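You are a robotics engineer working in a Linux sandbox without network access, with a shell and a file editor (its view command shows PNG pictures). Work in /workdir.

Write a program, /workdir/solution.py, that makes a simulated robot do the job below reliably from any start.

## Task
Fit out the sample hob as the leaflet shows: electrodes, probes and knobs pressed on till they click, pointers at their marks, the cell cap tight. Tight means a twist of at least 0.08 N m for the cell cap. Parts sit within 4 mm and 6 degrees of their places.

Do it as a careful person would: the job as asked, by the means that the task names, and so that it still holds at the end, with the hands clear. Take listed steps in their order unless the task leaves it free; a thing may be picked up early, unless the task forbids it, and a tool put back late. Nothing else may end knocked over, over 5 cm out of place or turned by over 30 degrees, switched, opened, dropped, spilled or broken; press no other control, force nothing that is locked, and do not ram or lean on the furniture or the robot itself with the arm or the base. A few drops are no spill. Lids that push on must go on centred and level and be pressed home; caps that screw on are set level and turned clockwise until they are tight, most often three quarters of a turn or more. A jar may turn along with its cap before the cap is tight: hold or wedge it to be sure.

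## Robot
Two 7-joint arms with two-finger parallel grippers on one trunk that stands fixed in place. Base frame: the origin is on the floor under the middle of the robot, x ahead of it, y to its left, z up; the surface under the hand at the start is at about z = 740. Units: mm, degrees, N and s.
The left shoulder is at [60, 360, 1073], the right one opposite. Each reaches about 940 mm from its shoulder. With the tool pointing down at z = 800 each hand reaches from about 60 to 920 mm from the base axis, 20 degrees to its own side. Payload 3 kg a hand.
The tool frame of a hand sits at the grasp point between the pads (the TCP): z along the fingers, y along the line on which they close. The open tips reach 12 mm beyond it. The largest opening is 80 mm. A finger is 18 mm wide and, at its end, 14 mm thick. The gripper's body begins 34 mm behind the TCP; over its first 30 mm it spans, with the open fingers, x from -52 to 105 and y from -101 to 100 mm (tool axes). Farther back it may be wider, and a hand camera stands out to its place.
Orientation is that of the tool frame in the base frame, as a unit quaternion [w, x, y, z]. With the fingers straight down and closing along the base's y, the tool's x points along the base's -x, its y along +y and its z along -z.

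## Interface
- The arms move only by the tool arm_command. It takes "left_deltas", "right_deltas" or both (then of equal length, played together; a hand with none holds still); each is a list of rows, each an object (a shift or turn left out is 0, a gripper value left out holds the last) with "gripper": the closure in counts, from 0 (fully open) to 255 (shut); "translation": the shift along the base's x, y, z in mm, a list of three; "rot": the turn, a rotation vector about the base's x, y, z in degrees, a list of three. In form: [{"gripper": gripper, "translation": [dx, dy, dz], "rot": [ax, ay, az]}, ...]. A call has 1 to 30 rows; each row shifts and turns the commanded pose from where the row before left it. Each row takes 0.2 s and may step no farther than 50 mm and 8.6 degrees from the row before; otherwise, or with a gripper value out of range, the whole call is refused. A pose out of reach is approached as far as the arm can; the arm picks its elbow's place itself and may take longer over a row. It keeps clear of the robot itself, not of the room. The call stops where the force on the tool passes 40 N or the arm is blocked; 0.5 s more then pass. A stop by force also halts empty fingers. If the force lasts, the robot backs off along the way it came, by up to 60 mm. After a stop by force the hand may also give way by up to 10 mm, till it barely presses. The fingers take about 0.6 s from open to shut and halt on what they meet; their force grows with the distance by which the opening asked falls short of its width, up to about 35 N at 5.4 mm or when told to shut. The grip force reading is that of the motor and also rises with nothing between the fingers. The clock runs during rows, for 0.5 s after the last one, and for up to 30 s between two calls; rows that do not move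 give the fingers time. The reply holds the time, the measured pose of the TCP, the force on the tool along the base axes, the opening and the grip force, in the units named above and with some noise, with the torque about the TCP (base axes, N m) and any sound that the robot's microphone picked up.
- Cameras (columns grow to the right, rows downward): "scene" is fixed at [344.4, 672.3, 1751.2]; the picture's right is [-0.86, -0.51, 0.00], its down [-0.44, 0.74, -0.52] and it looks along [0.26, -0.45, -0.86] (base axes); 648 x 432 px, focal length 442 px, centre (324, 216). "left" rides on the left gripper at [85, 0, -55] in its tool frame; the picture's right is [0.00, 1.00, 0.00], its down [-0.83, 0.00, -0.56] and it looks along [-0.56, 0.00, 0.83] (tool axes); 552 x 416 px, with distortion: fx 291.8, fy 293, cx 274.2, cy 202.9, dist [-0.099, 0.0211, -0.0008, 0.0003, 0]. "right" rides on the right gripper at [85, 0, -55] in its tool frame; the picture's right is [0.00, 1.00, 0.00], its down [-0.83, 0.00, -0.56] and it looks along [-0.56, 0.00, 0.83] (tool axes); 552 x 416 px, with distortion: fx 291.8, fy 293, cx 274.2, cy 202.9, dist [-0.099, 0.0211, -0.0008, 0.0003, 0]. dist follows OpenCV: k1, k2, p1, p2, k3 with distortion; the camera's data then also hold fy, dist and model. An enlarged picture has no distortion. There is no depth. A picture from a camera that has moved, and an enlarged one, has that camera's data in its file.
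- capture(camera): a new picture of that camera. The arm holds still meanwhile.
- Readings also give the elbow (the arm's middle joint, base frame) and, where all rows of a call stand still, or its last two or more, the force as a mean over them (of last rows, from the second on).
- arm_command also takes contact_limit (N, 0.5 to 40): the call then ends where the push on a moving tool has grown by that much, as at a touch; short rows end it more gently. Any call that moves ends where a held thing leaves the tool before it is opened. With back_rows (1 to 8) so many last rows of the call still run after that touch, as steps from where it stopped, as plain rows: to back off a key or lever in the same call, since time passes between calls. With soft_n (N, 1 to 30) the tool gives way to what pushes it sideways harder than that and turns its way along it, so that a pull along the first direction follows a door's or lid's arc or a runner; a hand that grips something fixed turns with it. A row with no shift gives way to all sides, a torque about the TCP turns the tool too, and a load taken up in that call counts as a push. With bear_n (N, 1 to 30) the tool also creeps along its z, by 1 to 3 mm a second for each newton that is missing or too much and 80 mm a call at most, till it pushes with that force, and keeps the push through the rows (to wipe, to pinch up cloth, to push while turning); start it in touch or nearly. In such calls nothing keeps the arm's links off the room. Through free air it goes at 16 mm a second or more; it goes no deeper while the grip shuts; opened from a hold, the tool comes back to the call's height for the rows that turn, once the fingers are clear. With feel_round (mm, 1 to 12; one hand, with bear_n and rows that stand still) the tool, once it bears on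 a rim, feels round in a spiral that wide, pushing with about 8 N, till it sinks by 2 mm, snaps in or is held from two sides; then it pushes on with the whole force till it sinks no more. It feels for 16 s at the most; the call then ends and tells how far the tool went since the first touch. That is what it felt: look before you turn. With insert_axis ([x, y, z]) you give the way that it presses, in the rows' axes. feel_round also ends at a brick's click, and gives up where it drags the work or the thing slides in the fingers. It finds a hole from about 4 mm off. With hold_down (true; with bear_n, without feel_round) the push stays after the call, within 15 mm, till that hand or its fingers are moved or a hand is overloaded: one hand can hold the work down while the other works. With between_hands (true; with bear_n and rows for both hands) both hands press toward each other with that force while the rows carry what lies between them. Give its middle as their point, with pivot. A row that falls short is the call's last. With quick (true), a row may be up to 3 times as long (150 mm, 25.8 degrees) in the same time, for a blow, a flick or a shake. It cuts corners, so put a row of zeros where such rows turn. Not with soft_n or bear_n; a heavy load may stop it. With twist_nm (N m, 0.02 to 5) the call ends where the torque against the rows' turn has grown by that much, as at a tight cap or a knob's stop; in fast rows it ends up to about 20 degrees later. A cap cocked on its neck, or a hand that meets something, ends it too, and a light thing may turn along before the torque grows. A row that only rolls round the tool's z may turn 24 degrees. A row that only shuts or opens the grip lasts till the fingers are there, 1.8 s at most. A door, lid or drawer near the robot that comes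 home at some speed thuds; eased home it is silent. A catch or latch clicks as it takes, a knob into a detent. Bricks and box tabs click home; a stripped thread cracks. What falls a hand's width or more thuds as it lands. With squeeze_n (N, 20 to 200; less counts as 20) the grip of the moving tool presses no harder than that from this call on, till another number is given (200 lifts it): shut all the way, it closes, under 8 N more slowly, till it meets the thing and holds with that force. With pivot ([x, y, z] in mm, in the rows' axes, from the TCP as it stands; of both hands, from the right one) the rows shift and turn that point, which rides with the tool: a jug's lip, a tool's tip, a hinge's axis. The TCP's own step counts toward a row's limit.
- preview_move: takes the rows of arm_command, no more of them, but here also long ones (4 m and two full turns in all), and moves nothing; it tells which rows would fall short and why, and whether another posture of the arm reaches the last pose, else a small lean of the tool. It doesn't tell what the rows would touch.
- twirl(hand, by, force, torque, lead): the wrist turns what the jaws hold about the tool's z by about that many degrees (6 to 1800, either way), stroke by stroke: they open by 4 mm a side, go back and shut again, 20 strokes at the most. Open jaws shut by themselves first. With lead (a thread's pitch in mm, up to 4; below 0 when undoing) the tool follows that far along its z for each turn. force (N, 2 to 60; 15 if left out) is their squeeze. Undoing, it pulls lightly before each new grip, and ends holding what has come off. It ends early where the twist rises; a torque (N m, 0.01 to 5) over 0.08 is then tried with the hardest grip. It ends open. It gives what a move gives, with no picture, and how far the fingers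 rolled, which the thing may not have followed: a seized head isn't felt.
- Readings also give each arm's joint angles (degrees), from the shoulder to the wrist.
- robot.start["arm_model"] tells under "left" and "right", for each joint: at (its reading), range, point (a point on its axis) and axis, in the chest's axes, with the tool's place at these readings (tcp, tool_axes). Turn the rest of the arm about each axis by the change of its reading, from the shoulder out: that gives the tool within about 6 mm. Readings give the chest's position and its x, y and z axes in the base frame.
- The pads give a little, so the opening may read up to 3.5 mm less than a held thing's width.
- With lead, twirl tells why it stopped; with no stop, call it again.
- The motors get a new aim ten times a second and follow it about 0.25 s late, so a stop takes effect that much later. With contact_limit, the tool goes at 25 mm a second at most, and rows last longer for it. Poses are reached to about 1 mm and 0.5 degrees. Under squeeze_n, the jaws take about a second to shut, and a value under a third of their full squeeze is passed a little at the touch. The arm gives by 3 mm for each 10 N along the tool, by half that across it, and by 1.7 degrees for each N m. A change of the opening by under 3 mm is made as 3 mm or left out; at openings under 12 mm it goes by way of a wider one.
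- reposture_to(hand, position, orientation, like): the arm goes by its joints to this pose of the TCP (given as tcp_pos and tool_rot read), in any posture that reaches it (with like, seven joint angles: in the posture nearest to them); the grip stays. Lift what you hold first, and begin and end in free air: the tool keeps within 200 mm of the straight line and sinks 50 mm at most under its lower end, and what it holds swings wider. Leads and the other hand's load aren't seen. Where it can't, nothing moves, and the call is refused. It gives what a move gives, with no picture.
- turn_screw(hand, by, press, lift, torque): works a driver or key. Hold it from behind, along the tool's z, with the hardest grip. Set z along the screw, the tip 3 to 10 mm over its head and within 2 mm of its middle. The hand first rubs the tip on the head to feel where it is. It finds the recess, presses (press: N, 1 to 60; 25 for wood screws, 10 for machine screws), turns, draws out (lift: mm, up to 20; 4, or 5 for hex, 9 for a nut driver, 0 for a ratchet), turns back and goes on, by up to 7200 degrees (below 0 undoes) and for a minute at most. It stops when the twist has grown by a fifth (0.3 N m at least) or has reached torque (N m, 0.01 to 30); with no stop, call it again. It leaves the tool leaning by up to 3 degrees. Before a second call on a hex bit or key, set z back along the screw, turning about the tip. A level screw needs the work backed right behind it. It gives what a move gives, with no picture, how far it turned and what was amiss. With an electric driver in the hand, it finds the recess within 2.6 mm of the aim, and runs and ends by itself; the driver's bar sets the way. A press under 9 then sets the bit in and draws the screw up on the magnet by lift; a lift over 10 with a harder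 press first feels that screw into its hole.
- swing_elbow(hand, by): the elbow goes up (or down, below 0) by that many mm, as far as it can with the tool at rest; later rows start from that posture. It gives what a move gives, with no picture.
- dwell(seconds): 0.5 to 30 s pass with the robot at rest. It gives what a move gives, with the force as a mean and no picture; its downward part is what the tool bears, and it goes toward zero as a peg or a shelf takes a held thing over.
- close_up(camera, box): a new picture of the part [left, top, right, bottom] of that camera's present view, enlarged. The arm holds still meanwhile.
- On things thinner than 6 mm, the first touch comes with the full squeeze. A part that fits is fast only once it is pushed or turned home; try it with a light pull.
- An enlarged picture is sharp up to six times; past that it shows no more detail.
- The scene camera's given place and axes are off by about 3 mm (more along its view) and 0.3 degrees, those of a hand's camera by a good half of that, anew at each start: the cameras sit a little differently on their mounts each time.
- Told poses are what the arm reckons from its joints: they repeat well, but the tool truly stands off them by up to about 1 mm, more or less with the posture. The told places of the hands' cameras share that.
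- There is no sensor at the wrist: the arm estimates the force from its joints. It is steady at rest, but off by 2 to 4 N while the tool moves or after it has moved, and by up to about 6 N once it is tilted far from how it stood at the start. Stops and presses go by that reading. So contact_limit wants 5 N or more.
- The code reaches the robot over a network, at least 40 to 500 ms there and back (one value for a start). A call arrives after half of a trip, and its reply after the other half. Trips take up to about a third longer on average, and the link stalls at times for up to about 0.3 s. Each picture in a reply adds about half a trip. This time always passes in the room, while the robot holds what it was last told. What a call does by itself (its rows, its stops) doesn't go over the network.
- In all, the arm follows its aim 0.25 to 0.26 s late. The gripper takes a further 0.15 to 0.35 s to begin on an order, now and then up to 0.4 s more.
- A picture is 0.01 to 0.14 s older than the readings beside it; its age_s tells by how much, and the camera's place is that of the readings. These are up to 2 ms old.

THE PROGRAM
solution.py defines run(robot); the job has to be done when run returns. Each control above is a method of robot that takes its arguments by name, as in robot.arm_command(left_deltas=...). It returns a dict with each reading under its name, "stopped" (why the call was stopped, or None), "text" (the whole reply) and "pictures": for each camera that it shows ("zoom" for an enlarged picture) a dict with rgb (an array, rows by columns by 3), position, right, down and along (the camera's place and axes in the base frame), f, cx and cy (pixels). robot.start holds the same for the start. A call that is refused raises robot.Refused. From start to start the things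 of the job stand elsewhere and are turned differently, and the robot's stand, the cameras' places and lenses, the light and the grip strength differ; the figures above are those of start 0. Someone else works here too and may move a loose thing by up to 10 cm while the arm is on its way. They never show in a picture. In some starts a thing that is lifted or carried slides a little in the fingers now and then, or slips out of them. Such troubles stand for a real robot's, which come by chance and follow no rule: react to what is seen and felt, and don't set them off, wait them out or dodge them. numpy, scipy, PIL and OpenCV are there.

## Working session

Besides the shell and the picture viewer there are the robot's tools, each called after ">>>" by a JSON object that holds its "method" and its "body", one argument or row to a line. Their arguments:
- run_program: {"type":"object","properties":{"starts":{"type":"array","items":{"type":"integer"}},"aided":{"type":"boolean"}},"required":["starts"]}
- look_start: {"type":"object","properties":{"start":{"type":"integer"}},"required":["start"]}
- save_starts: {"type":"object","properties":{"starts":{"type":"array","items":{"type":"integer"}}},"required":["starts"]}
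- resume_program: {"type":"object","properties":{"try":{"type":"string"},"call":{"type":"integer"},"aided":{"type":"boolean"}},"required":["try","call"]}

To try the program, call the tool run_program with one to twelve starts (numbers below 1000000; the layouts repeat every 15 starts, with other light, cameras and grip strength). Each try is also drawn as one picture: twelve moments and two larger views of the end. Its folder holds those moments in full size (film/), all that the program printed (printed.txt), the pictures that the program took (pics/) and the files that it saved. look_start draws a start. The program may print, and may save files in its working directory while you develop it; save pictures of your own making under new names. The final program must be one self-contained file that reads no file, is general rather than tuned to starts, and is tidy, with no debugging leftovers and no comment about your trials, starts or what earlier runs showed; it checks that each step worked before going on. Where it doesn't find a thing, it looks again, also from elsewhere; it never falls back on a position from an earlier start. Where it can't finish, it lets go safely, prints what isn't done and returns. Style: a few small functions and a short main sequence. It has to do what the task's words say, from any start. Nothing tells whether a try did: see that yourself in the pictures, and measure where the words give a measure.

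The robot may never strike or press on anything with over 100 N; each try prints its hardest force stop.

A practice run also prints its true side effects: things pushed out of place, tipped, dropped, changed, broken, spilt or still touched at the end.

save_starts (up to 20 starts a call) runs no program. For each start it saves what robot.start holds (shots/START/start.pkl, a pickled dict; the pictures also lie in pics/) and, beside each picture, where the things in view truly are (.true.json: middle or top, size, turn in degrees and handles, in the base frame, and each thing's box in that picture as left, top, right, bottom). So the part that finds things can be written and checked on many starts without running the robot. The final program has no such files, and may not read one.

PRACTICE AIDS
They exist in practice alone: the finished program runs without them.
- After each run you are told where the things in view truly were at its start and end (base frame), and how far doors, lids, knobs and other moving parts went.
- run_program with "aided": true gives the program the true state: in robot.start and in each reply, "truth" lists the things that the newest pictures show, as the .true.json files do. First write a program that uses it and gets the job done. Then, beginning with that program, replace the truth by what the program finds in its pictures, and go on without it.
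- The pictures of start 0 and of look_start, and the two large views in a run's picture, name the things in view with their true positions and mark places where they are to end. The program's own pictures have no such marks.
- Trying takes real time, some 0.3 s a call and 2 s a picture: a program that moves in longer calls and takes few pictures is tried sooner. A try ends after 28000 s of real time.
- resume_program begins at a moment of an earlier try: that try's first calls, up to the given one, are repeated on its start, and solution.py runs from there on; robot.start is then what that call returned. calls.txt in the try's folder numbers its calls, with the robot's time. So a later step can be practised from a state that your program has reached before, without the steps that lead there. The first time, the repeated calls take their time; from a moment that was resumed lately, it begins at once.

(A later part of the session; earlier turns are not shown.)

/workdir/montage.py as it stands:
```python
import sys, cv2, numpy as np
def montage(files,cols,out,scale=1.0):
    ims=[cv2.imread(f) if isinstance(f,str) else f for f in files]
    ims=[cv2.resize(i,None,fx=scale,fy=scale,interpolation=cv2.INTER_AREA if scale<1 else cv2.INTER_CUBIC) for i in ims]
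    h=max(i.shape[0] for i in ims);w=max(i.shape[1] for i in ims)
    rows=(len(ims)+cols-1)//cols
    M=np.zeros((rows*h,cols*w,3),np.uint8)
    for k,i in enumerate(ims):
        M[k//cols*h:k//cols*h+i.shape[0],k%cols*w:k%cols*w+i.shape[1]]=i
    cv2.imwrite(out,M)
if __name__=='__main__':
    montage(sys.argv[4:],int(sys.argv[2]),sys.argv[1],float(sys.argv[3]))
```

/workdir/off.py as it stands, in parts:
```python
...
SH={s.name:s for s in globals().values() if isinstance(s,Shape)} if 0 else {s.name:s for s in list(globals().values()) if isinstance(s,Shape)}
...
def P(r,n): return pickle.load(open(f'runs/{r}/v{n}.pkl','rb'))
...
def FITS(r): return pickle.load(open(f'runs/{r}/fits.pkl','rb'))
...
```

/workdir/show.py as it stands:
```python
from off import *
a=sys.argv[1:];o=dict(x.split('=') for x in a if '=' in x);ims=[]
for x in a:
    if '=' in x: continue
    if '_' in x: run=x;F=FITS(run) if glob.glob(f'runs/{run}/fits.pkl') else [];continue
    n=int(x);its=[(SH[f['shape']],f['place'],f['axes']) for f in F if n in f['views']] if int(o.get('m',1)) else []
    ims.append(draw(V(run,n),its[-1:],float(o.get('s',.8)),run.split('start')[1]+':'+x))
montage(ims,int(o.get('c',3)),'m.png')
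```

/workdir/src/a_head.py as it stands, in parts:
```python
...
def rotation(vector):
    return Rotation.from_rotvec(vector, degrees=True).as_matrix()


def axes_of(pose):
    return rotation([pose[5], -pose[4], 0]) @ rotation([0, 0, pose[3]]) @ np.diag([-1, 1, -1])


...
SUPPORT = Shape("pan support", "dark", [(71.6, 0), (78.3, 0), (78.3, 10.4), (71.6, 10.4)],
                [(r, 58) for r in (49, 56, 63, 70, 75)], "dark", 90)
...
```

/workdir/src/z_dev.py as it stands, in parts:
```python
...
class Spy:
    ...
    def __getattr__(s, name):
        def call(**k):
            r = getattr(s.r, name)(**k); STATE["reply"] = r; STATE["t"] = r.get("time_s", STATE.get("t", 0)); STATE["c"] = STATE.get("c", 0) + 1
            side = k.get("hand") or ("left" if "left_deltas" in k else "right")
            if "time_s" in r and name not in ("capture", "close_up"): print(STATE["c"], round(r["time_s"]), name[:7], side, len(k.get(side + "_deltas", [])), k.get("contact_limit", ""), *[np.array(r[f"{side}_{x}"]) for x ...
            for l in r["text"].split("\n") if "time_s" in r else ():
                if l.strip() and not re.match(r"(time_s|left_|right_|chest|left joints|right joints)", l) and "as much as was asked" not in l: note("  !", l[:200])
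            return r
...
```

```bash
cd /workdir; for d in runs/016_*; do echo == $d; grep -E 'SETBACK|LOST|UNTWIST|Traceback|Error|Setback| ! ' $d/log.txt | grep -vE 'snap|rolled|strokes|twist at' | cut -c1-170; done
```

```text
== runs/016_start0
500s c278 p74   ! stopped in row 2 (right hand): the held thing left the tool; the commanded pose is now the measured one
500s c278 p74 SETBACK pan support (right hand) stopped in row 2 (right hand): the held thing left the tool; the commanded pose is now the measured one
651s c328 p86   ! stopped in row 2 (left hand): the held thing left the tool; the commanded pose is now the measured one
651s c328 p86 SETBACK knob seal (left hand) stopped in row 2 (left hand): the held thing left the tool; the commanded pose is now the measured one
666s c339 p89   ! stopped in row 1 (right hand): the held thing left the tool; the commanded pose is now the measured one
666s c339 p89 SETBACK knob seal (right hand) stopped in row 1 (right hand): the held thing left the tool; the commanded pose is now the measured one
== runs/016_start1
736s c373 p99 LOST knob (right hand) the knob (right hand) isn't where it was
== runs/016_start12
193s c105 p30 SETBACK electrode (left hand) the electrode (left hand) doesn't go in
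249s c137 p38   ! right hand out of reach, approached as far as the arm can: row 2 (row 2: the arm is stretched; short by 2.0 mm and 5.0 degrees)
249s c137 p38 SETBACK electrode (right hand) a pose was out of reach
264s c148 p41 SETBACK drip pan (right hand) the grip on the drip pan (right hand) is 0 mm wide
270s c153 p43 LOST drip pan (right hand) the drip pan (right hand) isn't where it was
== runs/016_start13
165s c96 p27 SETBACK electrode (left hand) the electrode (left hand) doesn't go in
324s c201 p54 SETBACK centre cap (left hand) no room or reach for gripping the centre cap (left hand)
331s c204 p55 SETBACK centre cap (left hand) no room or reach for gripping the centre cap (left hand)
416s c261 p69   ! stopped in row 1 (right hand): the held thing left the tool; the commanded pose is now the measured one
416s c261 p69 SETBACK flame ring (right hand) stopped in row 1 (right hand): the held thing left the tool; the commanded pose is now the measured one
656s c376 p98   ! stopped in row 2 (right hand): the held thing left the tool; the commanded pose is now the measured one
656s c376 p98 SETBACK knob seal (right hand) stopped in row 2 (right hand): the held thing left the tool; the commanded pose is now the measured one
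== runs/016_start2
301s c156 p43 SETBACK centre cap (right hand) the grip on the centre cap (right hand) is 0 mm wide
306s c161 p45 LOST centre cap (right hand) the centre cap (right hand) isn't where it was
592s c322 p87   ! the left forearm leant on something, up to 8 N
594s c323 p87   ! the left forearm leant on something, up to 5 N
731s c367 p97   ! stopped in row 15 (right hand): the held thing left the tool; the commanded pose is now the measured one
731s c367 p97 SETBACK knob seal (right hand) stopped in row 15 (right hand): the held thing left the tool; the commanded pose is now the measured one
== runs/016_start3
177s c105 p30 SETBACK electrode (left hand) the electrode (left hand) doesn't go in
== runs/016_start4
468s c301 p80   ! the left forearm leant on something, up to 28 N
468s c301 p80   ! stops so far: 1
468s c301 p80   ! stopped in row 3 (left hand): the arm was blocked (forearm on something outside); the commanded pose is now the measured one
468s c301 p80 SETBACK cell cap (left hand) stopped in row 3 (left hand): the arm was blocked (forearm on something outside); the commanded pose is now the measured one
470s c303 p81   ! the left forearm leant on something, up to 7 N
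470s c303 p81   ! stops so far: 1
471s c304 p81   ! the left forearm leant on something, up to 7 N
471s c304 p81   ! stops so far: 1
474s c305 p81   ! stops so far: 1
476s c307 p82   ! stops so far: 1
477s c308 p82   ! the left forearm leant on something, up to 35 N
477s c308 p82   ! stops so far: 2
477s c308 p82   ! stopped in row 3 (left hand): the arm was blocked; the commanded pose is now the measured one
477s c308 p82 SETBACK cell cap (left hand) stopped in row 3 (left hand): the arm was blocked; the commanded pose is now the measured one
478s c310 p83   ! the left forearm leant on something, up to 17 N
478s c310 p83   ! stops so far: 2
480s c311 p83   ! the left forearm leant on something, up to 6 N
480s c311 p83   ! stops so far: 2
483s c312 p83   ! stops so far: 2
485s c314 p84   ! stops so far: 2
486s c315 p84   ! stops so far: 2
487s c316 p84   ! stops so far: 2
488s c317 p84   ! stops so far: 2
493s c318 p84   ! stops so far: 2
494s c320 p85   ! stops so far: 2
496s c321 p85   ! stops so far: 2
498s c323 p86   ! stops so far: 2
499s c324 p86   ! stops so far: 2
500s c325 p86   ! stops so far: 2
504s c327 p87   ! stops so far: 2
506s c328 p87   ! stops so far: 2
508s c330 p88   ! stops so far: 2
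509s c331 p88   ! stops so far: 2
510s c332 p88   ! stops so far: 2
511s c333 p88   ! stops so far: 2
515s c334 p88   ! stops so far: 2
516s c336 p89   ! stops so far: 2
518s c337 p89   ! stops so far: 2
519s c339 p90   ! stops so far: 2
520s c340 p90   ! stops so far: 2
522s c341 p90   ! stops so far: 2
524s c343 p91   ! stops so far: 2
526s c345 p92   ! stops so far: 2
528s c346 p92   ! stops so far: 2
530s c347 p92   ! stops so far: 2
531s c348 p92   ! stops so far: 2
534s c349 p92   ! stops so far: 2
535s c351 p93   ! stops so far: 2
536s c352 p93   ! stops so far: 2
541s c354 p94   ! stops so far: 2
542s c355 p94   ! stops so far: 2
543s c356 p94   ! stops so far: 2
544s c357 p94   ! stops so far: 2
548s c359 p95   ! stops so far: 2
551s c360 p95   ! stops so far: 2
552s c362 p96   ! stops so far: 2
554s c363 p96   ! stops so far: 2
556s c364 p96   ! stops so far: 2
557s c365 p96   ! stops so far: 2
560s c366 p96   ! stops so far: 2
561s c368 p97   ! stops so far: 2
563s c369 p97   ! stops so far: 2
567s c371 p98   ! stops so far: 2
568s c372 p98   ! stops so far: 2
569s c373 p98   ! stops so far: 2
570s c374 p98   ! stops so far: 2
574s c376 p99   ! stops so far: 2
576s c377 p99   ! stops so far: 2
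== runs/016_start5
201s c118 p32   ! stops so far: 1, the hardest at 40 N
201s c118 p32   ! stopped in row 5 (right hand): the force on the tool passed its limit at 40 N (the readings are from after the stop); the commanded pose is now the meas
201s c118 p32 SETBACK electrode (right hand) stopped in row 5 (right hand): the force on the tool passed its limit at 40 N (the readings are from after the stop); the com
202s c120 p33   ! stops so far: 1, the hardest at 40 N
204s c121 p33   ! stops so far: 1, the hardest at 40 N
206s c122 p33   ! stops so far: 1, the hardest at 40 N
210s c125 p34   ! stops so far: 1, the hardest at 40 N
212s c127 p35   ! stops so far: 1, the hardest at 40 N
214s c128 p35   ! stops so far: 1, the hardest at 40 N
215s c129 p35   ! stops so far: 1, the hardest at 40 N
216s c130 p35   ! stops so far: 1, the hardest at 40 N
219s c131 p35   ! stops so far: 1, the hardest at 40 N
221s c133 p36   ! stops so far: 1, the hardest at 40 N
225s c134 p36   ! stops so far: 1, the hardest at 40 N
227s c135 p36   ! stops so far: 1, the hardest at 40 N
229s c137 p37   ! stops so far: 1, the hardest at 40 N
233s c138 p37   ! stops so far: 1, the hardest at 40 N
235s c139 p37   ! stops so far: 1, the hardest at 40 N
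236s c141 p38   ! stops so far: 1, the hardest at 40 N
241s c142 p38   ! stops so far: 1, the hardest at 40 N
243s c144 p39   ! stops so far: 1, the hardest at 40 N
244s c145 p39   ! stops so far: 1, the hardest at 40 N
246s c146 p39   ! stops so far: 1, the hardest at 40 N
251s c148 p40   ! stops so far: 1, the hardest at 40 N
253s c150 p41   ! stops so far: 1, the hardest at 40 N
255s c151 p41   ! stops so far: 1, the hardest at 40 N
256s c152 p41   ! stops so far: 1, the hardest at 40 N
257s c153 p41   ! stops so far: 1, the hardest at 40 N
260s c154 p41   ! stops so far: 1, the hardest at 40 N
261s c156 p42   ! stops so far: 1, the hardest at 40 N
265s c157 p42   ! stops so far: 1, the hardest at 40 N
267s c159 p43   ! stops so far: 1, the hardest at 40 N
268s c160 p43   ! stops so far: 1, the hardest at 40 N
269s c161 p43   ! stops so far: 1, the hardest at 40 N
272s c163 p44   ! stops so far: 1, the hardest at 40 N
274s c164 p44   ! stops so far: 1, the hardest at 40 N
276s c166 p45   ! stops so far: 1, the hardest at 40 N
278s c167 p45   ! stops so far: 1, the hardest at 40 N
279s c168 p45   ! stops so far: 1, the hardest at 40 N
280s c169 p45   ! stops so far: 1, the hardest at 40 N
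283s c170 p45   ! stops so far: 1, the hardest at 40 N
285s c172 p46   ! stops so far: 1, the hardest at 40 N
289s c173 p46   ! stops so far: 1, the hardest at 40 N
291s c175 p47   ! stops so far: 1, the hardest at 40 N
292s c176 p47   ! stops so far: 1, the hardest at 40 N
294s c177 p47   ! stops so far: 1, the hardest at 40 N
298s c179 p48   ! stops so far: 1, the hardest at 40 N
298s c180 p49 LOST centre cap (left hand) the centre cap (left hand) isn't where it was
304s c181 p49   ! stops so far: 1, the hardest at 40 N
307s c183 p50   ! stops so far: 1, the hardest at 40 N
313s c185 p51   ! stops so far: 1, the hardest at 40 N
314s c186 p51   ! stops so far: 1, the hardest at 40 N
316s c187 p51   ! stops so far: 1, the hardest at 40 N
317s c188 p51   ! stops so far: 1, the hardest at 40 N
320s c189 p51   ! stops so far: 1, the hardest at 40 N
321s c191 p52   ! stops so far: 1, the hardest at 40 N
324s c192 p52   ! stops so far: 1, the hardest at 40 N
326s c194 p53   ! stops so far: 1, the hardest at 40 N
327s c195 p53   ! stops so far: 1, the hardest at 40 N
328s c196 p53   ! stops so far: 1, the hardest at 40 N
333s c198 p54   ! stops so far: 1, the hardest at 40 N
335s c200 p55   ! stops so far: 1, the hardest at 40 N
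336s c201 p55   ! stops so far: 1, the hardest at 40 N
338s c202 p55   ! stops so far: 1, the hardest at 40 N
339s c203 p55   ! stops so far: 1, the hardest at 40 N
343s c204 p55   ! stops so far: 1, the hardest at 40 N
344s c206 p56   ! stops so far: 1, the hardest at 40 N
347s c207 p56   ! stops so far: 1, the hardest at 40 N
349s c208 p56   ! stops so far: 1, the hardest at 40 N
351s c210 p57   ! stops so far: 1, the hardest at 40 N
353s c211 p57   ! stops so far: 1, the hardest at 40 N
354s c212 p57   ! stops so far: 1, the hardest at 40 N
356s c214 p58   ! stops so far: 1, the hardest at 40 N
358s c215 p58   ! stops so far: 1, the hardest at 40 N
360s c216 p58   ! stops so far: 1, the hardest at 40 N
361s c218 p59   ! stops so far: 1, the hardest at 40 N
364s c219 p59   ! stops so far: 1, the hardest at 40 N
366s c220 p59   ! stops so far: 1, the hardest at 40 N
368s c222 p60   ! stops so far: 1, the hardest at 40 N
371s c223 p60   ! stops so far: 1, the hardest at 40 N
372s c224 p60   ! stops so far: 1, the hardest at 40 N
374s c226 p61   ! stops so far: 1, the hardest at 40 N
377s c227 p61   ! stops so far: 1, the hardest at 40 N
377s c227 p61 SETBACK crown (left hand) the crown (left hand) doesn't go in
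379s c229 p62   ! stops so far: 1, the hardest at 40 N
380s c230 p62   ! stops so far: 1, the hardest at 40 N
383s c231 p62   ! stops so far: 1, the hardest at 40 N
386s c234 p63   ! stops so far: 1, the hardest at 40 N
388s c235 p63   ! stops so far: 1, the hardest at 40 N
390s c237 p64   ! stops so far: 1, the hardest at 40 N
391s c238 p64   ! stops so far: 1, the hardest at 40 N
393s c239 p64   ! stops so far: 1, the hardest at 40 N
394s c240 p64   ! stops so far: 1, the hardest at 40 N
398s c241 p64   ! stops so far: 1, the hardest at 40 N
399s c243 p65   ! stops so far: 1, the hardest at 40 N
403s c244 p65   ! stops so far: 1, the hardest at 40 N
406s c246 p66   ! stops so far: 1, the hardest at 40 N
407s c247 p66   ! stops so far: 1, the hardest at 40 N
408s c248 p66   ! stops so far: 1, the hardest at 40 N
412s c250 p67   ! stops so far: 1, the hardest at 40 N
414s c252 p68   ! stops so far: 1, the hardest at 40 N
416s c253 p68   ! stops so far: 1, the hardest at 40 N
417s c254 p68   ! stops so far: 1, the hardest at 40 N
418s c255 p68   ! stops so far: 1, the hardest at 40 N
422s c256 p68   ! stops so far: 1, the hardest at 40 N
423s c258 p69   ! stops so far: 1, the hardest at 40 N
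426s c259 p69   ! stops so far: 1, the hardest at 40 N
428s c261 p70   ! stops so far: 1, the hardest at 40 N
429s c262 p70   ! stops so far: 1, the hardest at 40 N
431s c263 p70   ! stops so far: 1, the hardest at 40 N
435s c265 p71   ! stops so far: 1, the hardest at 40 N
437s c266 p71   ! stops so far: 1, the hardest at 40 N
439s c268 p72   ! stops so far: 1, the hardest at 40 N
440s c269 p72   ! stops so far: 1, the hardest at 40 N
441s c270 p72   ! stops so far: 1, the hardest at 40 N
442s c271 p72   ! stops so far: 1, the hardest at 40 N
445s c272 p72   ! stops so far: 1, the hardest at 40 N
446s c274 p73   ! stops so far: 1, the hardest at 40 N
448s c275 p73   ! stops so far: 1, the hardest at 40 N
450s c277 p74   ! stops so far: 1, the hardest at 40 N
451s c278 p74   ! stops so far: 1, the hardest at 40 N
452s c279 p74   ! stops so far: 1, the hardest at 40 N
455s c281 p75   ! stops so far: 1, the hardest at 40 N
457s c283 p76   ! stops so far: 1, the hardest at 40 N
459s c284 p76   ! stops so far: 1, the hardest at 40 N
460s c285 p76   ! stops so far: 1, the hardest at 40 N
461s c286 p76   ! stops so far: 1, the hardest at 40 N
464s c287 p76   ! stops so far: 1, the hardest at 40 N
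465s c289 p77   ! stops so far: 1, the hardest at 40 N
470s c290 p77   ! stops so far: 1, the hardest at 40 N
472s c292 p78   ! stops so far: 1, the hardest at 40 N
473s c293 p78   ! stops so far: 1, the hardest at 40 N
474s c294 p78   ! stops so far: 1, the hardest at 40 N
478s c296 p79   ! stops so far: 1, the hardest at 40 N
483s c297 p79   ! stops so far: 1, the hardest at 40 N
485s c299 p80   ! stops so far: 1, the hardest at 40 N
487s c300 p80   ! stops so far: 1, the hardest at 40 N
488s c301 p80   ! stops so far: 1, the hardest at 40 N
489s c302 p80   ! stops so far: 1, the hardest at 40 N
492s c303 p80   ! stops so far: 1, the hardest at 40 N
494s c305 p81   ! stops so far: 1, the hardest at 40 N
497s c306 p81   ! stops so far: 1, the hardest at 40 N
499s c307 p81   ! stops so far: 1, the hardest at 40 N
501s c309 p82   ! stops so far: 1, the hardest at 40 N
504s c310 p82   ! stops so far: 1, the hardest at 40 N
506s c311 p82   ! stops so far: 1, the hardest at 40 N
508s c313 p83   ! stops so far: 1, the hardest at 40 N
511s c314 p83   ! stops so far: 1, the hardest at 40 N
513s c315 p83   ! stops so far: 1, the hardest at 40 N
515s c317 p84   ! stops so far: 1, the hardest at 40 N
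518s c318 p84   ! stops so far: 1, the hardest at 40 N
520s c319 p84   ! stops so far: 1, the hardest at 40 N
522s c321 p85   ! stops so far: 1, the hardest at 40 N
525s c322 p85   ! stops so far: 1, the hardest at 40 N
527s c323 p85   ! stops so far: 1, the hardest at 40 N
528s c325 p86   ! stops so far: 1, the hardest at 40 N
532s c326 p86   ! stops so far: 1, the hardest at 40 N
532s c326 p86 SETBACK pan support (right hand) the pan support (right hand) doesn't go in
534s c328 p87   ! stops so far: 1, the hardest at 40 N
536s c329 p87   ! stops so far: 1, the hardest at 40 N
540s c330 p87   ! stops so far: 1, the hardest at 40 N
544s c333 p88   ! stops so far: 1, the hardest at 40 N
548s c334 p88   ! stops so far: 1, the hardest at 40 N
550s c336 p89   ! stops so far: 1, the hardest at 40 N
551s c337 p89   ! stops so far: 1, the hardest at 40 N
552s c338 p89   ! stops so far: 1, the hardest at 40 N
554s c339 p89   ! stops so far: 1, the hardest at 40 N
556s c340 p89   ! stops so far: 1, the hardest at 40 N
557s c342 p90   ! stops so far: 1, the hardest at 40 N
562s c343 p90   ! stops so far: 1, the hardest at 40 N
563s c345 p91   ! stops so far: 1, the hardest at 40 N
564s c346 p91   ! stops so far: 1, the hardest at 40 N
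566s c347 p91   ! stops so far: 1, the hardest at 40 N
570s c349 p92   ! stops so far: 1, the hardest at 40 N
572s c351 p93   ! stops so far: 1, the hardest at 40 N
574s c352 p93   ! the left forearm leant on something, up to 7 N
574s c352 p93   ! stops so far: 1, the hardest at 40 N
575s c353 p93   ! the left forearm leant on something, up to 10 N
575s c353 p93   ! stops so far: 1, the hardest at 40 N
577s c354 p93   ! the left forearm leant on something, up to 7 N
577s c354 p93   ! stops so far: 1, the hardest at 40 N
581s c355 p93   ! stops so far: 1, the hardest at 40 N
582s c357 p94   ! stops so far: 1, the hardest at 40 N
585s c358 p94   ! stops so far: 1, the hardest at 40 N
586s c360 p95   ! stops so far: 1, the hardest at 40 N
587s c361 p95   ! stops so far: 1, the hardest at 40 N
589s c362 p95   ! stops so far: 1, the hardest at 40 N
595s c364 p96   ! stops so far: 1, the hardest at 40 N
597s c365 p96   ! stops so far: 1, the hardest at 40 N
598s c366 p96   ! stops so far: 1, the hardest at 40 N
662s c367 p96   ! stops so far: 1, the hardest at 40 N
662s c368 p96   ! stops so far: 1, the hardest at 40 N
664s c369 p96   ! stops so far: 1, the hardest at 40 N
668s c371 p97   ! stops so far: 1, the hardest at 40 N
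670s c373 p98   ! stops so far: 1, the hardest at 40 N
671s c374 p98   ! stops so far: 1, the hardest at 40 N
672s c375 p98   ! stops so far: 1, the hardest at 40 N
673s c376 p98   ! stops so far: 1, the hardest at 40 N
676s c377 p98   ! stops so far: 1, the hardest at 40 N
678s c379 p99   ! stops so far: 1, the hardest at 40 N
679s c380 p99   ! stops so far: 1, the hardest at 40 N
680s c382 p100   ! stops so far: 1, the hardest at 40 N
682s c383 p100   ! stops so far: 1, the hardest at 40 N
683s c384 p100   ! stops so far: 1, the hardest at 40 N
686s c386 p101   ! stops so far: 1, the hardest at 40 N
688s c387 p101   ! stops so far: 1, the hardest at 40 N
690s c389 p102   ! stops so far: 1, the hardest at 40 N
691s c390 p102   ! stops so far: 1, the hardest at 40 N
692s c391 p102   ! stops so far: 1, the hardest at 40 N
694s c392 p102   ! stops so far: 1, the hardest at 40 N
697s c393 p102   ! stops so far: 1, the hardest at 40 N
698s c395 p103   ! stops so far: 1, the hardest at 40 N
700s c396 p103   ! stops so far: 1, the hardest at 40 N
702s c398 p104   ! stops so far: 1, the hardest at 40 N
703s c399 p104   ! stops so far: 1, the hardest at 40 N
704s c400 p104   ! stops so far: 1, the hardest at 40 N
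707s c402 p105   ! stops so far: 1, the hardest at 40 N
709s c404 p106   ! stops so far: 1, the hardest at 40 N
711s c405 p106   ! stops so far: 1, the hardest at 40 N
712s c406 p106   ! stops so far: 1, the hardest at 40 N
714s c407 p106   ! stops so far: 1, the hardest at 40 N
716s c408 p106   ! stops so far: 1, the hardest at 40 N
718s c410 p107   ! stops so far: 1, the hardest at 40 N
719s c411 p107   ! stops so far: 1, the hardest at 40 N
723s c413 p108   ! stops so far: 1, the hardest at 40 N
725s c414 p108   ! stops so far: 1, the hardest at 40 N
726s c415 p108   ! stops so far: 1, the hardest at 40 N
727s c416 p108   ! stops so far: 1, the hardest at 40 N
730s c418 p109   ! stops so far: 1, the hardest at 40 N
733s c419 p109   ! stops so far: 1, the hardest at 40 N
735s c421 p110   ! stops so far: 1, the hardest at 40 N
736s c422 p110   ! stops so far: 1, the hardest at 40 N
738s c423 p110   ! stops so far: 1, the hardest at 40 N
739s c424 p110   ! stops so far: 1, the hardest at 40 N
742s c425 p110   ! stops so far: 1, the hardest at 40 N
743s c427 p111   ! stops so far: 1, the hardest at 40 N
745s c428 p111   ! stops so far: 1, the hardest at 40 N
749s c430 p112   ! stops so far: 1, the hardest at 40 N
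750s c431 p112   ! stops so far: 1, the hardest at 40 N
751s c432 p112   ! stops so far: 1, the hardest at 40 N
753s c433 p112   ! stops so far: 1, the hardest at 40 N
756s c435 p113   ! stops so far: 1, the hardest at 40 N
757s c436 p113   ! stops so far: 1, the hardest at 40 N
== runs/016_start6
150s c96 p27 SETBACK electrode (left hand) the electrode (left hand) doesn't go in
223s c149 p40 SETBACK electrode (right hand) the electrode (right hand) doesn't go in
269s c185 p49   ! right hand out of reach, approached as far as the arm can: row 2 (row 2: the arm is stretched; short by 4.0 mm and 1.0 degrees)
269s c185 p49 SETBACK centre cap (right hand) a pose was out of reach
273s c188 p50   ! right hand out of reach, approached as far as the arm can: row 6 (row 6: the arm is stretched; short by 14.0 mm and 0.0 degrees)
273s c188 p50 Traceback (most recent call last):
    raise Setback("a pose was out of reach")
<run_path>.Setback: a pose was out of reach
Traceback (most recent call last):
<run_path>.Setback: a pose was out of reach
== runs/016_start7
120s c63 p19 UNTWIST [ 68.2  24.4 -71.9 120.9  28.6  54.9 -19.1]
== runs/016_start8
268s c168 p45 SETBACK centre cap (right hand) the centre cap (right hand) doesn't go in
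368s c238 p63   ! right hand out of reach, approached as far as the arm can: row 2 (row 2: the arm is stretched; short by 4.0 mm and 4.0 degrees)
368s c238 p63 SETBACK crown (right hand) a pose was out of reach
371s c241 p64   ! right hand out of reach, approached as far as the arm can: row 5 (row 5: the arm is stretched; short by 14.0 mm and 0.0 degrees)
371s c241 p64 Traceback (most recent call last):
    raise Setback("a pose was out of reach")
<run_path>.Setback: a pose was out of reach
Traceback (most recent call last):
<run_path>.Setback: a pose was out of reach
== runs/016_start9
643s c378 p99 SETBACK knob seal (right hand) the knob seal (right hand) doesn't go in
664s c394 p103   ! stops so far: 1, the hardest at 42 N
664s c394 p103   ! stopped in row 3 (right hand): the force on the tool passed its limit at 42 N (the readings are from after the stop); the commanded pose is now the mea
664s c394 p103 SETBACK knob (right hand) stopped in row 3 (right hand): the force on the tool passed its limit at 42 N (the readings are from after the stop); the command
665s c396 p104   ! stops so far: 1, the hardest at 42 N
667s c397 p104   ! stops so far: 1, the hardest at 42 N
669s c398 p104   ! stops so far: 1, the hardest at 42 N
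672s c401 p105   ! stops so far: 1, the hardest at 42 N
675s c402 p105   ! stops so far: 1, the hardest at 42 N
677s c404 p106   ! stops so far: 1, the hardest at 42 N
679s c405 p106   ! stops so far: 1, the hardest at 42 N
680s c406 p106   ! stops so far: 1, the hardest at 42 N
681s c407 p106   ! stops so far: 1, the hardest at 42 N
684s c408 p106   ! stops so far: 1, the hardest at 42 N
685s c410 p107   ! stops so far: 2, the hardest at 42 N
685s c410 p107   ! stopped in row 2 (left hand): the force on the tool passed its limit at 40 N (the readings are from after the stop); the commanded pose is now the meas
685s c410 p107 SETBACK knob (left hand) stopped in row 2 (left hand): the force on the tool passed its limit at 40 N (the readings are from after the stop); the commanded
687s c412 p108   ! stops so far: 2, the hardest at 42 N
688s c413 p108   ! stops so far: 2, the hardest at 42 N
690s c414 p108   ! stops so far: 2, the hardest at 42 N
693s c417 p109   ! stops so far: 2, the hardest at 42 N
694s c418 p109   ! stops so far: 2, the hardest at 42 N
```

```bash
cd /workdir && sed -i 's/and "as much as was asked" not in l/and "as much as was asked" not in l and "stops so far" not in l/' src/z_dev.py && sed -i '/stops so far/d' runs/016_*/log.txt && sh() { grep -E "$2" runs/016_start$1/log.txt | sed -E 's/ hand\)/)/; s/ +/ /g; s/\[ /[/g; s/ guess.*open/ o/' | cut -c1-150; }; sh 3 'electrode|PRESS' | head -24; echo; sh 12 'electrode .left' | head -8;  echo; sh 6 'electrode .right' | head -8; echo; sh 5 'electrode .right|PRESS' | head -12
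```

```text
135s c71 p22 PRESS [790.9 222.4 831.5 0.2 0.1 0.7] [-1.8 -0.1 17.9] True
142s c77 p24 LOC electrode (left) [-0.6 -0. -0. ] 0.72
142s c77 p24 PLAN electrode (left) [588.7 195.5 746. ] 0 3.0 0 180 0 180 180
152s c83 p25 HELD electrode (left) [2.7 0.9 -3.1] [0.7 29.4 -0.1] 0.6 o 9.9 29.8
155s c85 p25 DOWN electrode (left) 11.98 entry 0 [3.7 1.1 12. -0.1 0.3 -0.1] [3.1 -0.8 0.3]
156s c87 p26 HELD electrode (left) [7.5 0.5 -5. ] [-5.3 -3.7 2.9] 0.38 o 9.9 30.1
159s c89 p26 DOWN electrode (left) 16.38 entry 15.39 [1.2 0.8 16.4 -0.1 0.1 -0.3] [-0.1 0.1 -0.1]
161s c91 p27 HELD electrode (left) [1.7 0.3 -0.1] [-5.4 1.5 3.1] 0.35 o 9.9 29.8
163s c93 p27 DOWN electrode (left) 19.38 entry 15.39 [0.7 0.6 19.4 -0.2 0.3 0. ] [2. -2.2 1.4]
165s c95 p28 HELD electrode (left) [5.3 -0. -2.2] [-3.4 -2.5 1.8] 0.41 o 9.9 30.1
168s c97 p28 DOWN electrode (left) 14.58 entry 15.39 [1. 0.8 14.6 0.1 0. 0.2] [-0.3 -1.2 1.2]
170s c99 p29 HELD electrode (left) [2.6 -1. -0.7] [-2. -0.7 1.1] 0.3 o 9.9 30.5
173s c101 p29 DOWN electrode (left) 19.18 entry 15.39 [0.1 -0.2 19.2 -0.2 0.3 -0.3] [-0.4 -1.6 0.8]
174s c103 p30 HELD electrode (left) [5.3 0.8 -3. ] [-6.2 -0.4 3.5] 0.39 o 9.9 30.0
177s c105 p30 DOWN electrode (left) 18.18 entry 15.39 [0.6 0.1 18.2 0.2 -0.3 0. ] [0.8 -3.6 0. ]
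177s c105 p30 SETBACK electrode (left) the electrode (left hand) doesn't go in
212s c124 p35 PRESS [790.9 -21.9 834.2 180.1 13. 1.3] [-4.8 -6.3 19.8] True
220s c130 p37 LOC electrode (right) [0. 0.1 -0. ] 0.74
220s c130 p37 PLAN electrode (right) [589. 5.6 746. ] 0 9.67 20 180 0 0 0
229s c136 p38 HELD electrode (right) [1.2 -0.6 -1.5] [0.7 -0.5 0.2] 0.8 o 9.9 30.8
232s c138 p38 DOWN electrode (right) 2.61 entry 0 [0.3 -0.3 2.6 0. 0.2 0.2] [-0.2 0.9 0.7]
232s c139 p39 HELD electrode (right) [-0.2 -0.1 0.1] [-0.2 0.3 -0.1] 0.77 o 9.9 30.1
232s c139 p39 THERE electrode (right) [0.4 -0.1 2.5] 0.47
236s c140 p39 PRESS [831.5 -21.7 836.8 180. 21. -0.5] [-6.7 -4.5 23.1] True

152s c77 p24 LOC electrode (left) [0.4 2.3 -0. ] 0.78
152s c77 p24 PLAN electrode (left) [588.4 195.3 746. ] 0 3.01 0 180 0 180 180
162s c83 p25 HELD electrode (left) [1.2 7.3 -7. ] [-12.4 27.9 2.6] 0.56 o 10.0 32.5
166s c85 p25 DOWN electrode (left) 13.76 entry 0 [3.8 6.1 13.8 0.2 0.5 0.4] [0.1 1.9 -0.1]
167s c87 p26 HELD electrode (left) [0.3 -0.6 -0.9] [-2.1 -1.1 1.4] 0.35 o 10.0 33.0
171s c89 p26 DOWN electrode (left) 20.76 entry 23.1 [1.1 -0. 20.8 -0.5 0.2 -0.1] [1.5 1.7 -0.1]
173s c91 p27 HELD electrode (left) [0.1 -1.7 0.2] [0.1 0.9 -0.3] 0.33 o 10.0 33.0
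176s c93 p27 DOWN electrode (left) 22.46 entry 23.1 [0.5 -0.1 22.5 0.1 0.3 0.3] [-1.2 1.2 1.3]

191s c121 p34 LOC electrode (right) [-2.8 0.7 0. ] 0.72
191s c121 p34 PLAN electrode (right) [586.5 4.2 746. ] 0 9.67 20 180 0 0 0
200s c127 p35 HELD electrode (right) [-0. 0.6 2.1] [0.8 -18.3 0.5] 0.49 o 9.9 29.0
203s c129 p35 DOWN electrode (right) 6.94 entry 0 [3.2 -0.7 6.9 -0.2 0.4 0.1] [-0.3 -0.8 1.5]
204s c131 p36 HELD electrode (right) [-3.5 0.1 -1.9] [-0.6 -2.1 -0.4] 0.41 o 9.9 28.9
207s c133 p36 DOWN electrode (right) 11.04 entry 4.31 [0.2 0.2 11. -0. 0.2 0. ] [-2.1 -0.7 1.8]
208s c135 p37 HELD electrode (right) [-1.4 0.6 -7.7] [-1.1 -6.8 -1. ] 0.65 o 9.9 29.8
211s c137 p37 DOWN electrode (right) 10.75 entry 4.31 [0.9 -0.4 10.7 0.2 0.2 0.1] [-2.6 -0.2 1. ]

116s c62 p19 PRESS [791.3 222.2 832.3 0.2 0.1 -0.1] [-4.4 0.2 27.2] False
145s c82 p24 PRESS [828.1 222.7 830.1 0.1 5.2 0.1] [-2.4 0.9 5.1] False
174s c99 p28 PRESS [791.4 -22.1 835.2 179.9 10.7 0.3] [-3.1 -6.5 20. ] True
182s c105 p30 LOC electrode (right) [5.5 -3.5 -0. ] 0.67
182s c105 p30 PLAN electrode (right) [589.4 3.5 746. ] 0 9.67 20 180 0 0 0
192s c111 p31 HELD electrode (right) [-0.7 0.5 2.2] [-0.2 -19.1 -0.1] 0.57 o 9.8 36.6
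195s c113 p31 DOWN electrode (right) 6.02 entry 0 [1.9 -0.3 6. 0.2 0.6 0.3] [7.1 -0.1 0.3]
197s c115 p32 HELD electrode (right) [-3.7 0.5 6. ] [-0.2 -4.1 -0.2] 0.72 o 9.8 36.5
200s c117 p32 DOWN electrode (right) 7.88 entry 4.18 [1.5 0. 7.9 -0. 0.4 0. ] [9.2 1. 0. ]
201s c118 p32 SETBACK electrode (right) stopped in row 5 (right hand): the force on the tool passed its limit at 40 N (the readings are from after the
723s c413 p108 PRESS [685.9 24.4 822.3 165.3 0.5 -0.1] [-4.1 -4.6 0. ] True
749s c430 p112 PRESS [684.2 175.6 822.2 -179.9 0.2 0. ] [-1.9 1.2 2. ] True
```

```bash
cd /workdir && python show.py 016_start3 23 24 25 29 016_start12 23 24 25 29 016_start6 33 34 35 39 c=4 s=.7
```

```text
(no output)
```

View /workdir/m.png

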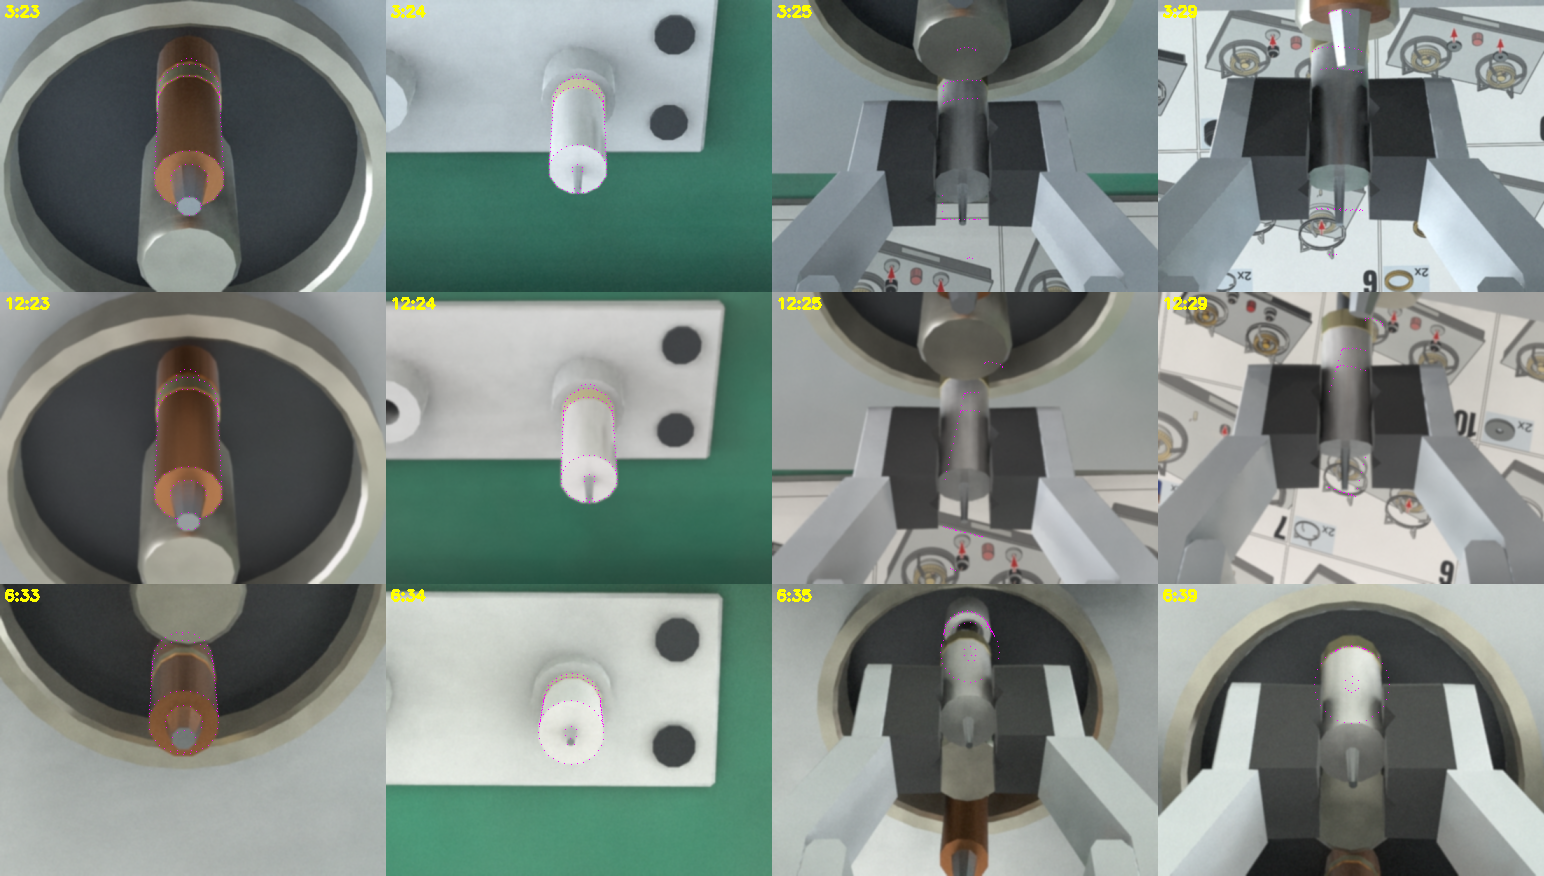

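```bash
cd /workdir && cat >> off.py <<'EOF'
TN={'flame probe':'flame probe','electrode':'burner electrode','centre cap':'centre cap','drip pan':'drip pan','crown':'burner crown','flame ring':'flame ring','pan support':'pan support','cell':'igniter cell','cell cap':'cell cap','knob seal':'knob seal','knob':'pointer knob'}
def HT(s): return 58 if s is SUPPORT else s.height
def truth_near(p,shape,at):
    T=[t for t in p['truth'] or [] if t['name']==TN[shape.name]]
    if not T: return None
    t=min(T,key=lambda t:np.linalg.norm(np.array(t['centre'])-at))
    return t if np.linalg.norm(np.array(t['centre'])-at)<45 else None
def held_cases(runs):
    import re
    for r in runs:
        F=FITS(r);first=False
        for l in open(f'runs/{r}/log.txt'):
            if ' PLAN ' in l: first=True
            m=re.match(r'\d+s c\d+ p(\d+) HELD (.*?) \((\w+) hand\) \[(.*?)\] \[(.*?)\]',l)
            if m and first:
                first=False;n=int(m[1]);f=[f for f in F if n in f['views']][-1];p=P(r,n);T=axes_of(p['pose'])
                d=np.array(m[4].split(),float);w=np.array(m[5].split(),float)
                place=f['place']-T@d;axes=rotation(T@w).T@f['axes'];sh=SH[m[2]]
                yield r,n,sh,m[3],p,place,axes,d,w,f['q']
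EOF
python - <<'EOF'
from off import *
R=sorted(x[5:] for x in glob.glob('runs/016_*'));N=0;miss=0
for r,n,sh,side,p,place,axes,d,w,q in held_cases(R):
    c=place+axes[:,2]*HT(sh)/2;t=truth_near(p,sh,c);N+=1
    if t is None: miss+=1
    e=(np.array(t['centre'])-c)@axes_of(p['pose']) if t else np.zeros(3)
    if np.linalg.norm(e)>2.6 or t and t['tilt']>2 or np.linalg.norm(d)>2.6 or np.linalg.norm(w)>3:
        print(r[9:],n,sh.name,side[0],'TRUE',e if t else None,t and t['tilt'],'FIT',d,w,round(q,2),'o',p['opening'])
print(N,miss)
EOF
```

```text
0 24 electrode l TRUE [-0.1  0.  -0.7] 1 FIT [-7.8 -0.1  2.3] [-0.4 -3.8 -0. ] 0.42 o 9.8
0 28 flame probe r TRUE None None FIT [-4.9  1.2 -2.3] [-1.6 -7.1 -0.4] 0.33 o 9.8
0 32 electrode r TRUE None None FIT [ 0.9  0.5 -0.4] [ -0.1 -20.8  -0. ] 0.46 o 9.8
0 39 drip pan r TRUE [2.3 0.5 2.2] 2 FIT [2.9 0.3 3.8] [-0.6  0.3 -0. ] 0.56 o 2.3
0 47 drip pan l TRUE [3.9 2.  2.1] 1 FIT [3.1 1.2 1.4] [-0.6  0.1  0. ] 0.59 o 3.4
0 59 crown r TRUE [-2.1  0.3 -0.7] 0 FIT [-2.2  1.5  1.6] [0.2 0.2 0.1] 0.77 o 64.4
0 92 knob seal r TRUE [-1.7  0.1 -1.7] 6 FIT [-1.4  1.3 -0.3] [-1.2  5.4  0. ] 0.81 o 43.1
1 25 electrode l TRUE [-0.5  0.6 -0.1] 0 FIT [ 3.7  0.2 -9.4] [-2.  15.8  0.3] 0.33 o 9.7
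1 33 electrode r TRUE None None FIT [-0.6 -0.6  2.2] [  0.5 -19.8   0.3] 0.57 o 9.7
1 41 drip pan r TRUE [4.4 2.  0.7] 1 FIT [3.2 1.3 2.6] [-1.  -0.1 -0. ] 0.68 o 2.4
1 79 pan support r TRUE [ 0.7 -1.2  0.2] 0 FIT [ 1.8 -1.5 -1.6] [-0.2 -0.   0. ] 0.73 o 5.4
1 96 knob seal r TRUE [-0.6 -0.8 -1.6] 4 FIT [-1.1 -1.2 -0.2] [-0.2  4.5  0. ] 0.8 o 42.7
12 25 electrode l TRUE [ 0.   0.3 -0.1] 0 FIT [ 1.2  7.3 -7. ] [-12.4  27.9   2.6] 0.56 o 10.0
12 34 flame probe r TRUE None None FIT [-2.5  1.   1.3] [ 0.9 -1.9  0.1] 0.54 o 10.0
12 38 electrode r TRUE None None FIT [ 8.4 -0.8  7. ] [ 3.5 20.   0.6] 0.47 o 9.8
12 46 drip pan r TRUE [4.4 1.2 1.9] 2 FIT [3.5 0.3 4.3] [-1.7 -0.6 -0. ] 0.61 o 2.2
12 54 drip pan l TRUE [-4.5 -1.1  1.8] 1 FIT [-4.  -0.3  2.1] [0.7 0.4 0. ] 0.56 o 2.6
12 82 pan support r TRUE [ 1.6 -0.3  0.4] 0 FIT [ 2.  -1.5 -1. ] [-0.2 -0.3 -0. ] 0.69 o 5.6
12 95 knob seal l TRUE [-0.4 -0.1 -3.9] 1 FIT [-0.   0.  -4.1] [-0.1  0.5 -0. ] 0.77 o 43.2
12 99 knob seal r TRUE [-0.   0.4 -1.3] 0 FIT [-5.   0.3  0.3] [ -6.9 -15.1  -1.2] 0.28 o 43.2
13 22 electrode l TRUE [-0.4 -0.5 -0.8] 0 FIT [ 1.9  4.2 -7.8] [-11.1  26.1   1.9] 0.53 o 10.0
13 31 flame probe r TRUE None None FIT [-9.   0.8  5.6] [ 0.8 -2.7  0.2] 0.55 o 9.6
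13 35 electrode r TRUE None None FIT [-0.3 -0.2  2.3] [  0.3 -19.4   0.2] 0.53 o 9.6
13 41 drip pan r TRUE [3.8 1.  1.5] 2 FIT [1.2 0.7 3.5] [-1.6 -0.4 -0. ] 0.71 o 2.2
13 45 centre cap r TRUE [ 0.7  0.3 -1.5] 20 FIT [-9.1  1.  -1.6] [ -1.  -31.6  -0.5] 0.43 o 26.8
13 52 drip pan l TRUE [-4.5 -1.2  2. ] 2 FIT [-4.  -1.5  1.4] [1.5 0.3 0. ] 0.69 o 2.4
13 58 crown l TRUE [-1.  -0.1 -0.7] 5 FIT [-1.1  0.2 -1.4] [-0.6 -4.6 -0.3] 0.82 o 64.8
13 66 crown r TRUE [0.8 0.7 0.3] 0 FIT [-2.1  0.9  1.6] [-2.3 -0.5 -0.6] 0.43 o 64.2
13 94 knob seal l TRUE [0.1 0.6 8.7] 0 FIT [ 0.9 -0.   7.9] [-0.  -0.1 -0. ] 0.73 o 41.0
13 98 knob seal r TRUE [-1.   0.1 -3. ] 13 FIT [ 0.6 -0.6 -2.1] [ 1.5 13.4 -0.1] 0.86 o 41.2
13 102 knob r TRUE None None FIT [-2.5  1.1  0.4] [-2.5 -5.1 -0.1] 0.38 o 35.2
2 21 flame probe l TRUE [ 0.3  0.8 -0.2] 3 FIT [ 0.9  0.  -0.7] [ 0.7  2.1 -0. ] 0.73 o 9.8
2 25 electrode l TRUE [0.7 1.1 0.3] 0 FIT [ 2.3 -0.2 -5.4] [ 1.7  8.8 -0.1] 0.31 o 9.8
2 29 flame probe r TRUE None None FIT [-4.2 -0.5  3.8] [-0.9 -0.2 -0.1] 0.58 o 9.8
2 33 electrode r TRUE None None FIT [-0.3 -0.1  1.9] [  0.4 -20.2   0.3] 0.5 o 9.8
2 52 drip pan l TRUE [-2.2  2.1  2.1] 2 FIT [-3.   1.   1.3] [-0.6  0.2 -0. ] 0.66 o 3.4
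2 80 pan support r TRUE [ 3.3 -1.  -0.5] 0 FIT [ 1.  -0.7 -1.4] [ 0.  -0.3 -0. ] 0.67 o 5.5
2 88 cell cap l TRUE None None FIT [-0.7  1.5 -2.1] [-2.3 -2.9 -1.9] 0.61 o 30.7
3 25 electrode l TRUE [ 0.6 -1.   0.2] 0 FIT [ 2.7  0.9 -3.1] [ 0.7 29.4 -0.1] 0.6 o 9.9
3 50 drip pan l TRUE [3.2 0.4 3. ] 2 FIT [ 4.5 -0.9  1.7] [ 1.9  0.1 -0. ] 0.66 o 3.1
3 74 pan support l TRUE [-2.  -0.3  2.8] 3 FIT [-2.2 -0.3  0.7] [-0.1 -2.5 -0. ] 0.95 o 5.4
3 78 pan support r TRUE [ 6.6 -0.2  6.3] 7 FIT [ 8.1 -0.3  5.5] [ 0.1  7.1 -0. ] 0.67 o 5.4
4 22 electrode l TRUE [-0.1 -0.3 -0.1] 0 FIT [-6.3 -0.1 -3.6] [-0.8 -8.4 -0. ] 0.4 o 10.0
4 26 flame probe r TRUE None None FIT [-5.3 -0.4  4.2] [-0.8  2.7 -0.1] 0.45 o 10.0
4 30 electrode r TRUE None None FIT [-1.7 -0.1  0.3] [  0.3 -24.1   0.2] 0.75 o 9.9
4 36 drip pan r TRUE [-3.6  2.1  2.5] 2 FIT [-4.5  0.2  2.2] [-1.7 -0.1 -0. ] 0.66 o 2.6
4 44 drip pan l TRUE [1.3 0.1 2.5] 2 FIT [1.5 0.2 1.8] [-0.9  0.1  0. ] 0.64 o 4.2
4 69 pan support l TRUE [-3.   0.   5.2] 6 FIT [-4.9 -0.2  3.8] [-0.6 -5.7 -0. ] 0.89 o 5.4
4 73 pan support r TRUE [ 3.9 -0.1  1.8] 2 FIT [3.4 1.6 0.5] [ 0.3  2.2 -0. ] 0.72 o 5.4
4 89 knob seal r TRUE None None FIT [-9.8  0.2  0.9] [ -7.8 -17.3  -1.6] 0.19 o 41.0
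5 22 electrode l TRUE [-0.5 -0.   0.1] 0 FIT [-7.3  0.4  2.2] [-0.2 -2.2 -0. ] 0.58 o 9.9
5 31 electrode r TRUE None None FIT [-0.7  0.5  2.2] [ -0.2 -19.1  -0.1] 0.57 o 9.8
5 36 drip pan r TRUE [4.4 1.5 2.3] 1 FIT [4.5 0.7 2.3] [-0.8 -0.6 -0. ] 0.62 o 2.6
5 99 knob seal l TRUE [-0.8  0.2 10.2] 0 FIT [ 1.1 -0.8  8.3] [-0.  -0.2  0. ] 0.72 o 41.0
5 103 knob seal r TRUE None None FIT [-4.8  0.7 -5.2] [ 1.3 25.  -0.3] 0.18 o 41.6
6 22 electrode l TRUE [-0.3  0.1 -0.4] 0 FIT [ 6.7  1.3 -7. ] [-0.4 29.2  0.1] 0.56 o 10.1
6 31 flame probe r TRUE None None FIT [-2.7  0.   1.4] [ 1.7 -1.1  0.3] 0.68 o 9.9
6 35 electrode r TRUE None None FIT [-0.   0.6  2.1] [  0.8 -18.3   0.5] 0.49 o 9.9
6 44 drip pan r TRUE [-3.7  1.4  1.9] 1 FIT [-5.   2.4  1.9] [-1.2 -0.2  0. ] 0.69 o 2.9
7 17 electrode l TRUE [0.4 0.  0.3] 0 FIT [ 5.2 -0.2 -5.8] [-2.9 24.4  0.6] 0.31 o 9.8
7 29 drip pan r TRUE [5.3 1.8 1.6] 1 FIT [7.  0.8 1.2] [-1.5 -0.1  0. ] 0.67 o 2.8
7 65 pan support r TRUE [ 3.9 -0.5 -0.2] 0 FIT [ 1.6 -1.2 -2.1] [ 0.1 -0.3  0. ] 0.73 o 5.6
8 21 electrode l TRUE [0.6 0.2 1. ] 0 FIT [ 5.5 -1.3 -6.6] [ 8.6 24.1 -1.8] 0.26 o 9.9
8 25 flame probe r TRUE None None FIT [-8.4  0.7  4.1] [-0.5  2.7 -0.1] 0.45 o 10.2
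8 29 electrode r TRUE None None FIT [ 1.3 -0.  -0.5] [  1.4 -19.8   0.8] 0.5 o 9.9
8 36 drip pan r TRUE [3.  1.3 2.3] 2 FIT [3.6 0.7 3.3] [-1.3 -0.3 -0. ] 0.66 o 2.3
8 49 drip pan l TRUE [3.1 0.9 2.1] 2 FIT [2.4 0.5 2.6] [-1.5  0.   0. ] 0.67 o 2.3
9 25 electrode l TRUE [-0.4 -0.1 -0.3] 0 FIT [-2.4  0.3 -5.9] [-0.8 12.3  0.1] 0.26 o 9.9
9 34 electrode r TRUE None None FIT [5.8 0.  1.9] [-0.5 10.6 -0.1] 0.67 o 9.6
9 38 drip pan r TRUE [-2.5  2.   1.3] 1 FIT [-4.   2.1  2. ] [-0.7  0.  -0. ] 0.66 o 2.8
9 46 drip pan l TRUE [3.7 1.5 1.4] 1 FIT [3.1 0.6 2.1] [-1.   0.4 -0. ] 0.67 o 2.8
9 87 knob seal l TRUE [-0.1  0.1 -3.8] 14 FIT [-1.5  0.1 -1.9] [-0.5 13.5  0.1] 0.83 o 43.4
9 94 knob seal r TRUE [-0.7  0.4 -5.1] 9 FIT [-0.6  1.5 -3.2] [-0.1  9.2  0. ] 0.82 o 43.4
9 107 knob l TRUE [ 0.5 -0.7 -2.4] 11 FIT [-2.9  0.2 -2.2] [ -0.4 -11.3  -0. ] 0.84 o 35.3
221 45
```

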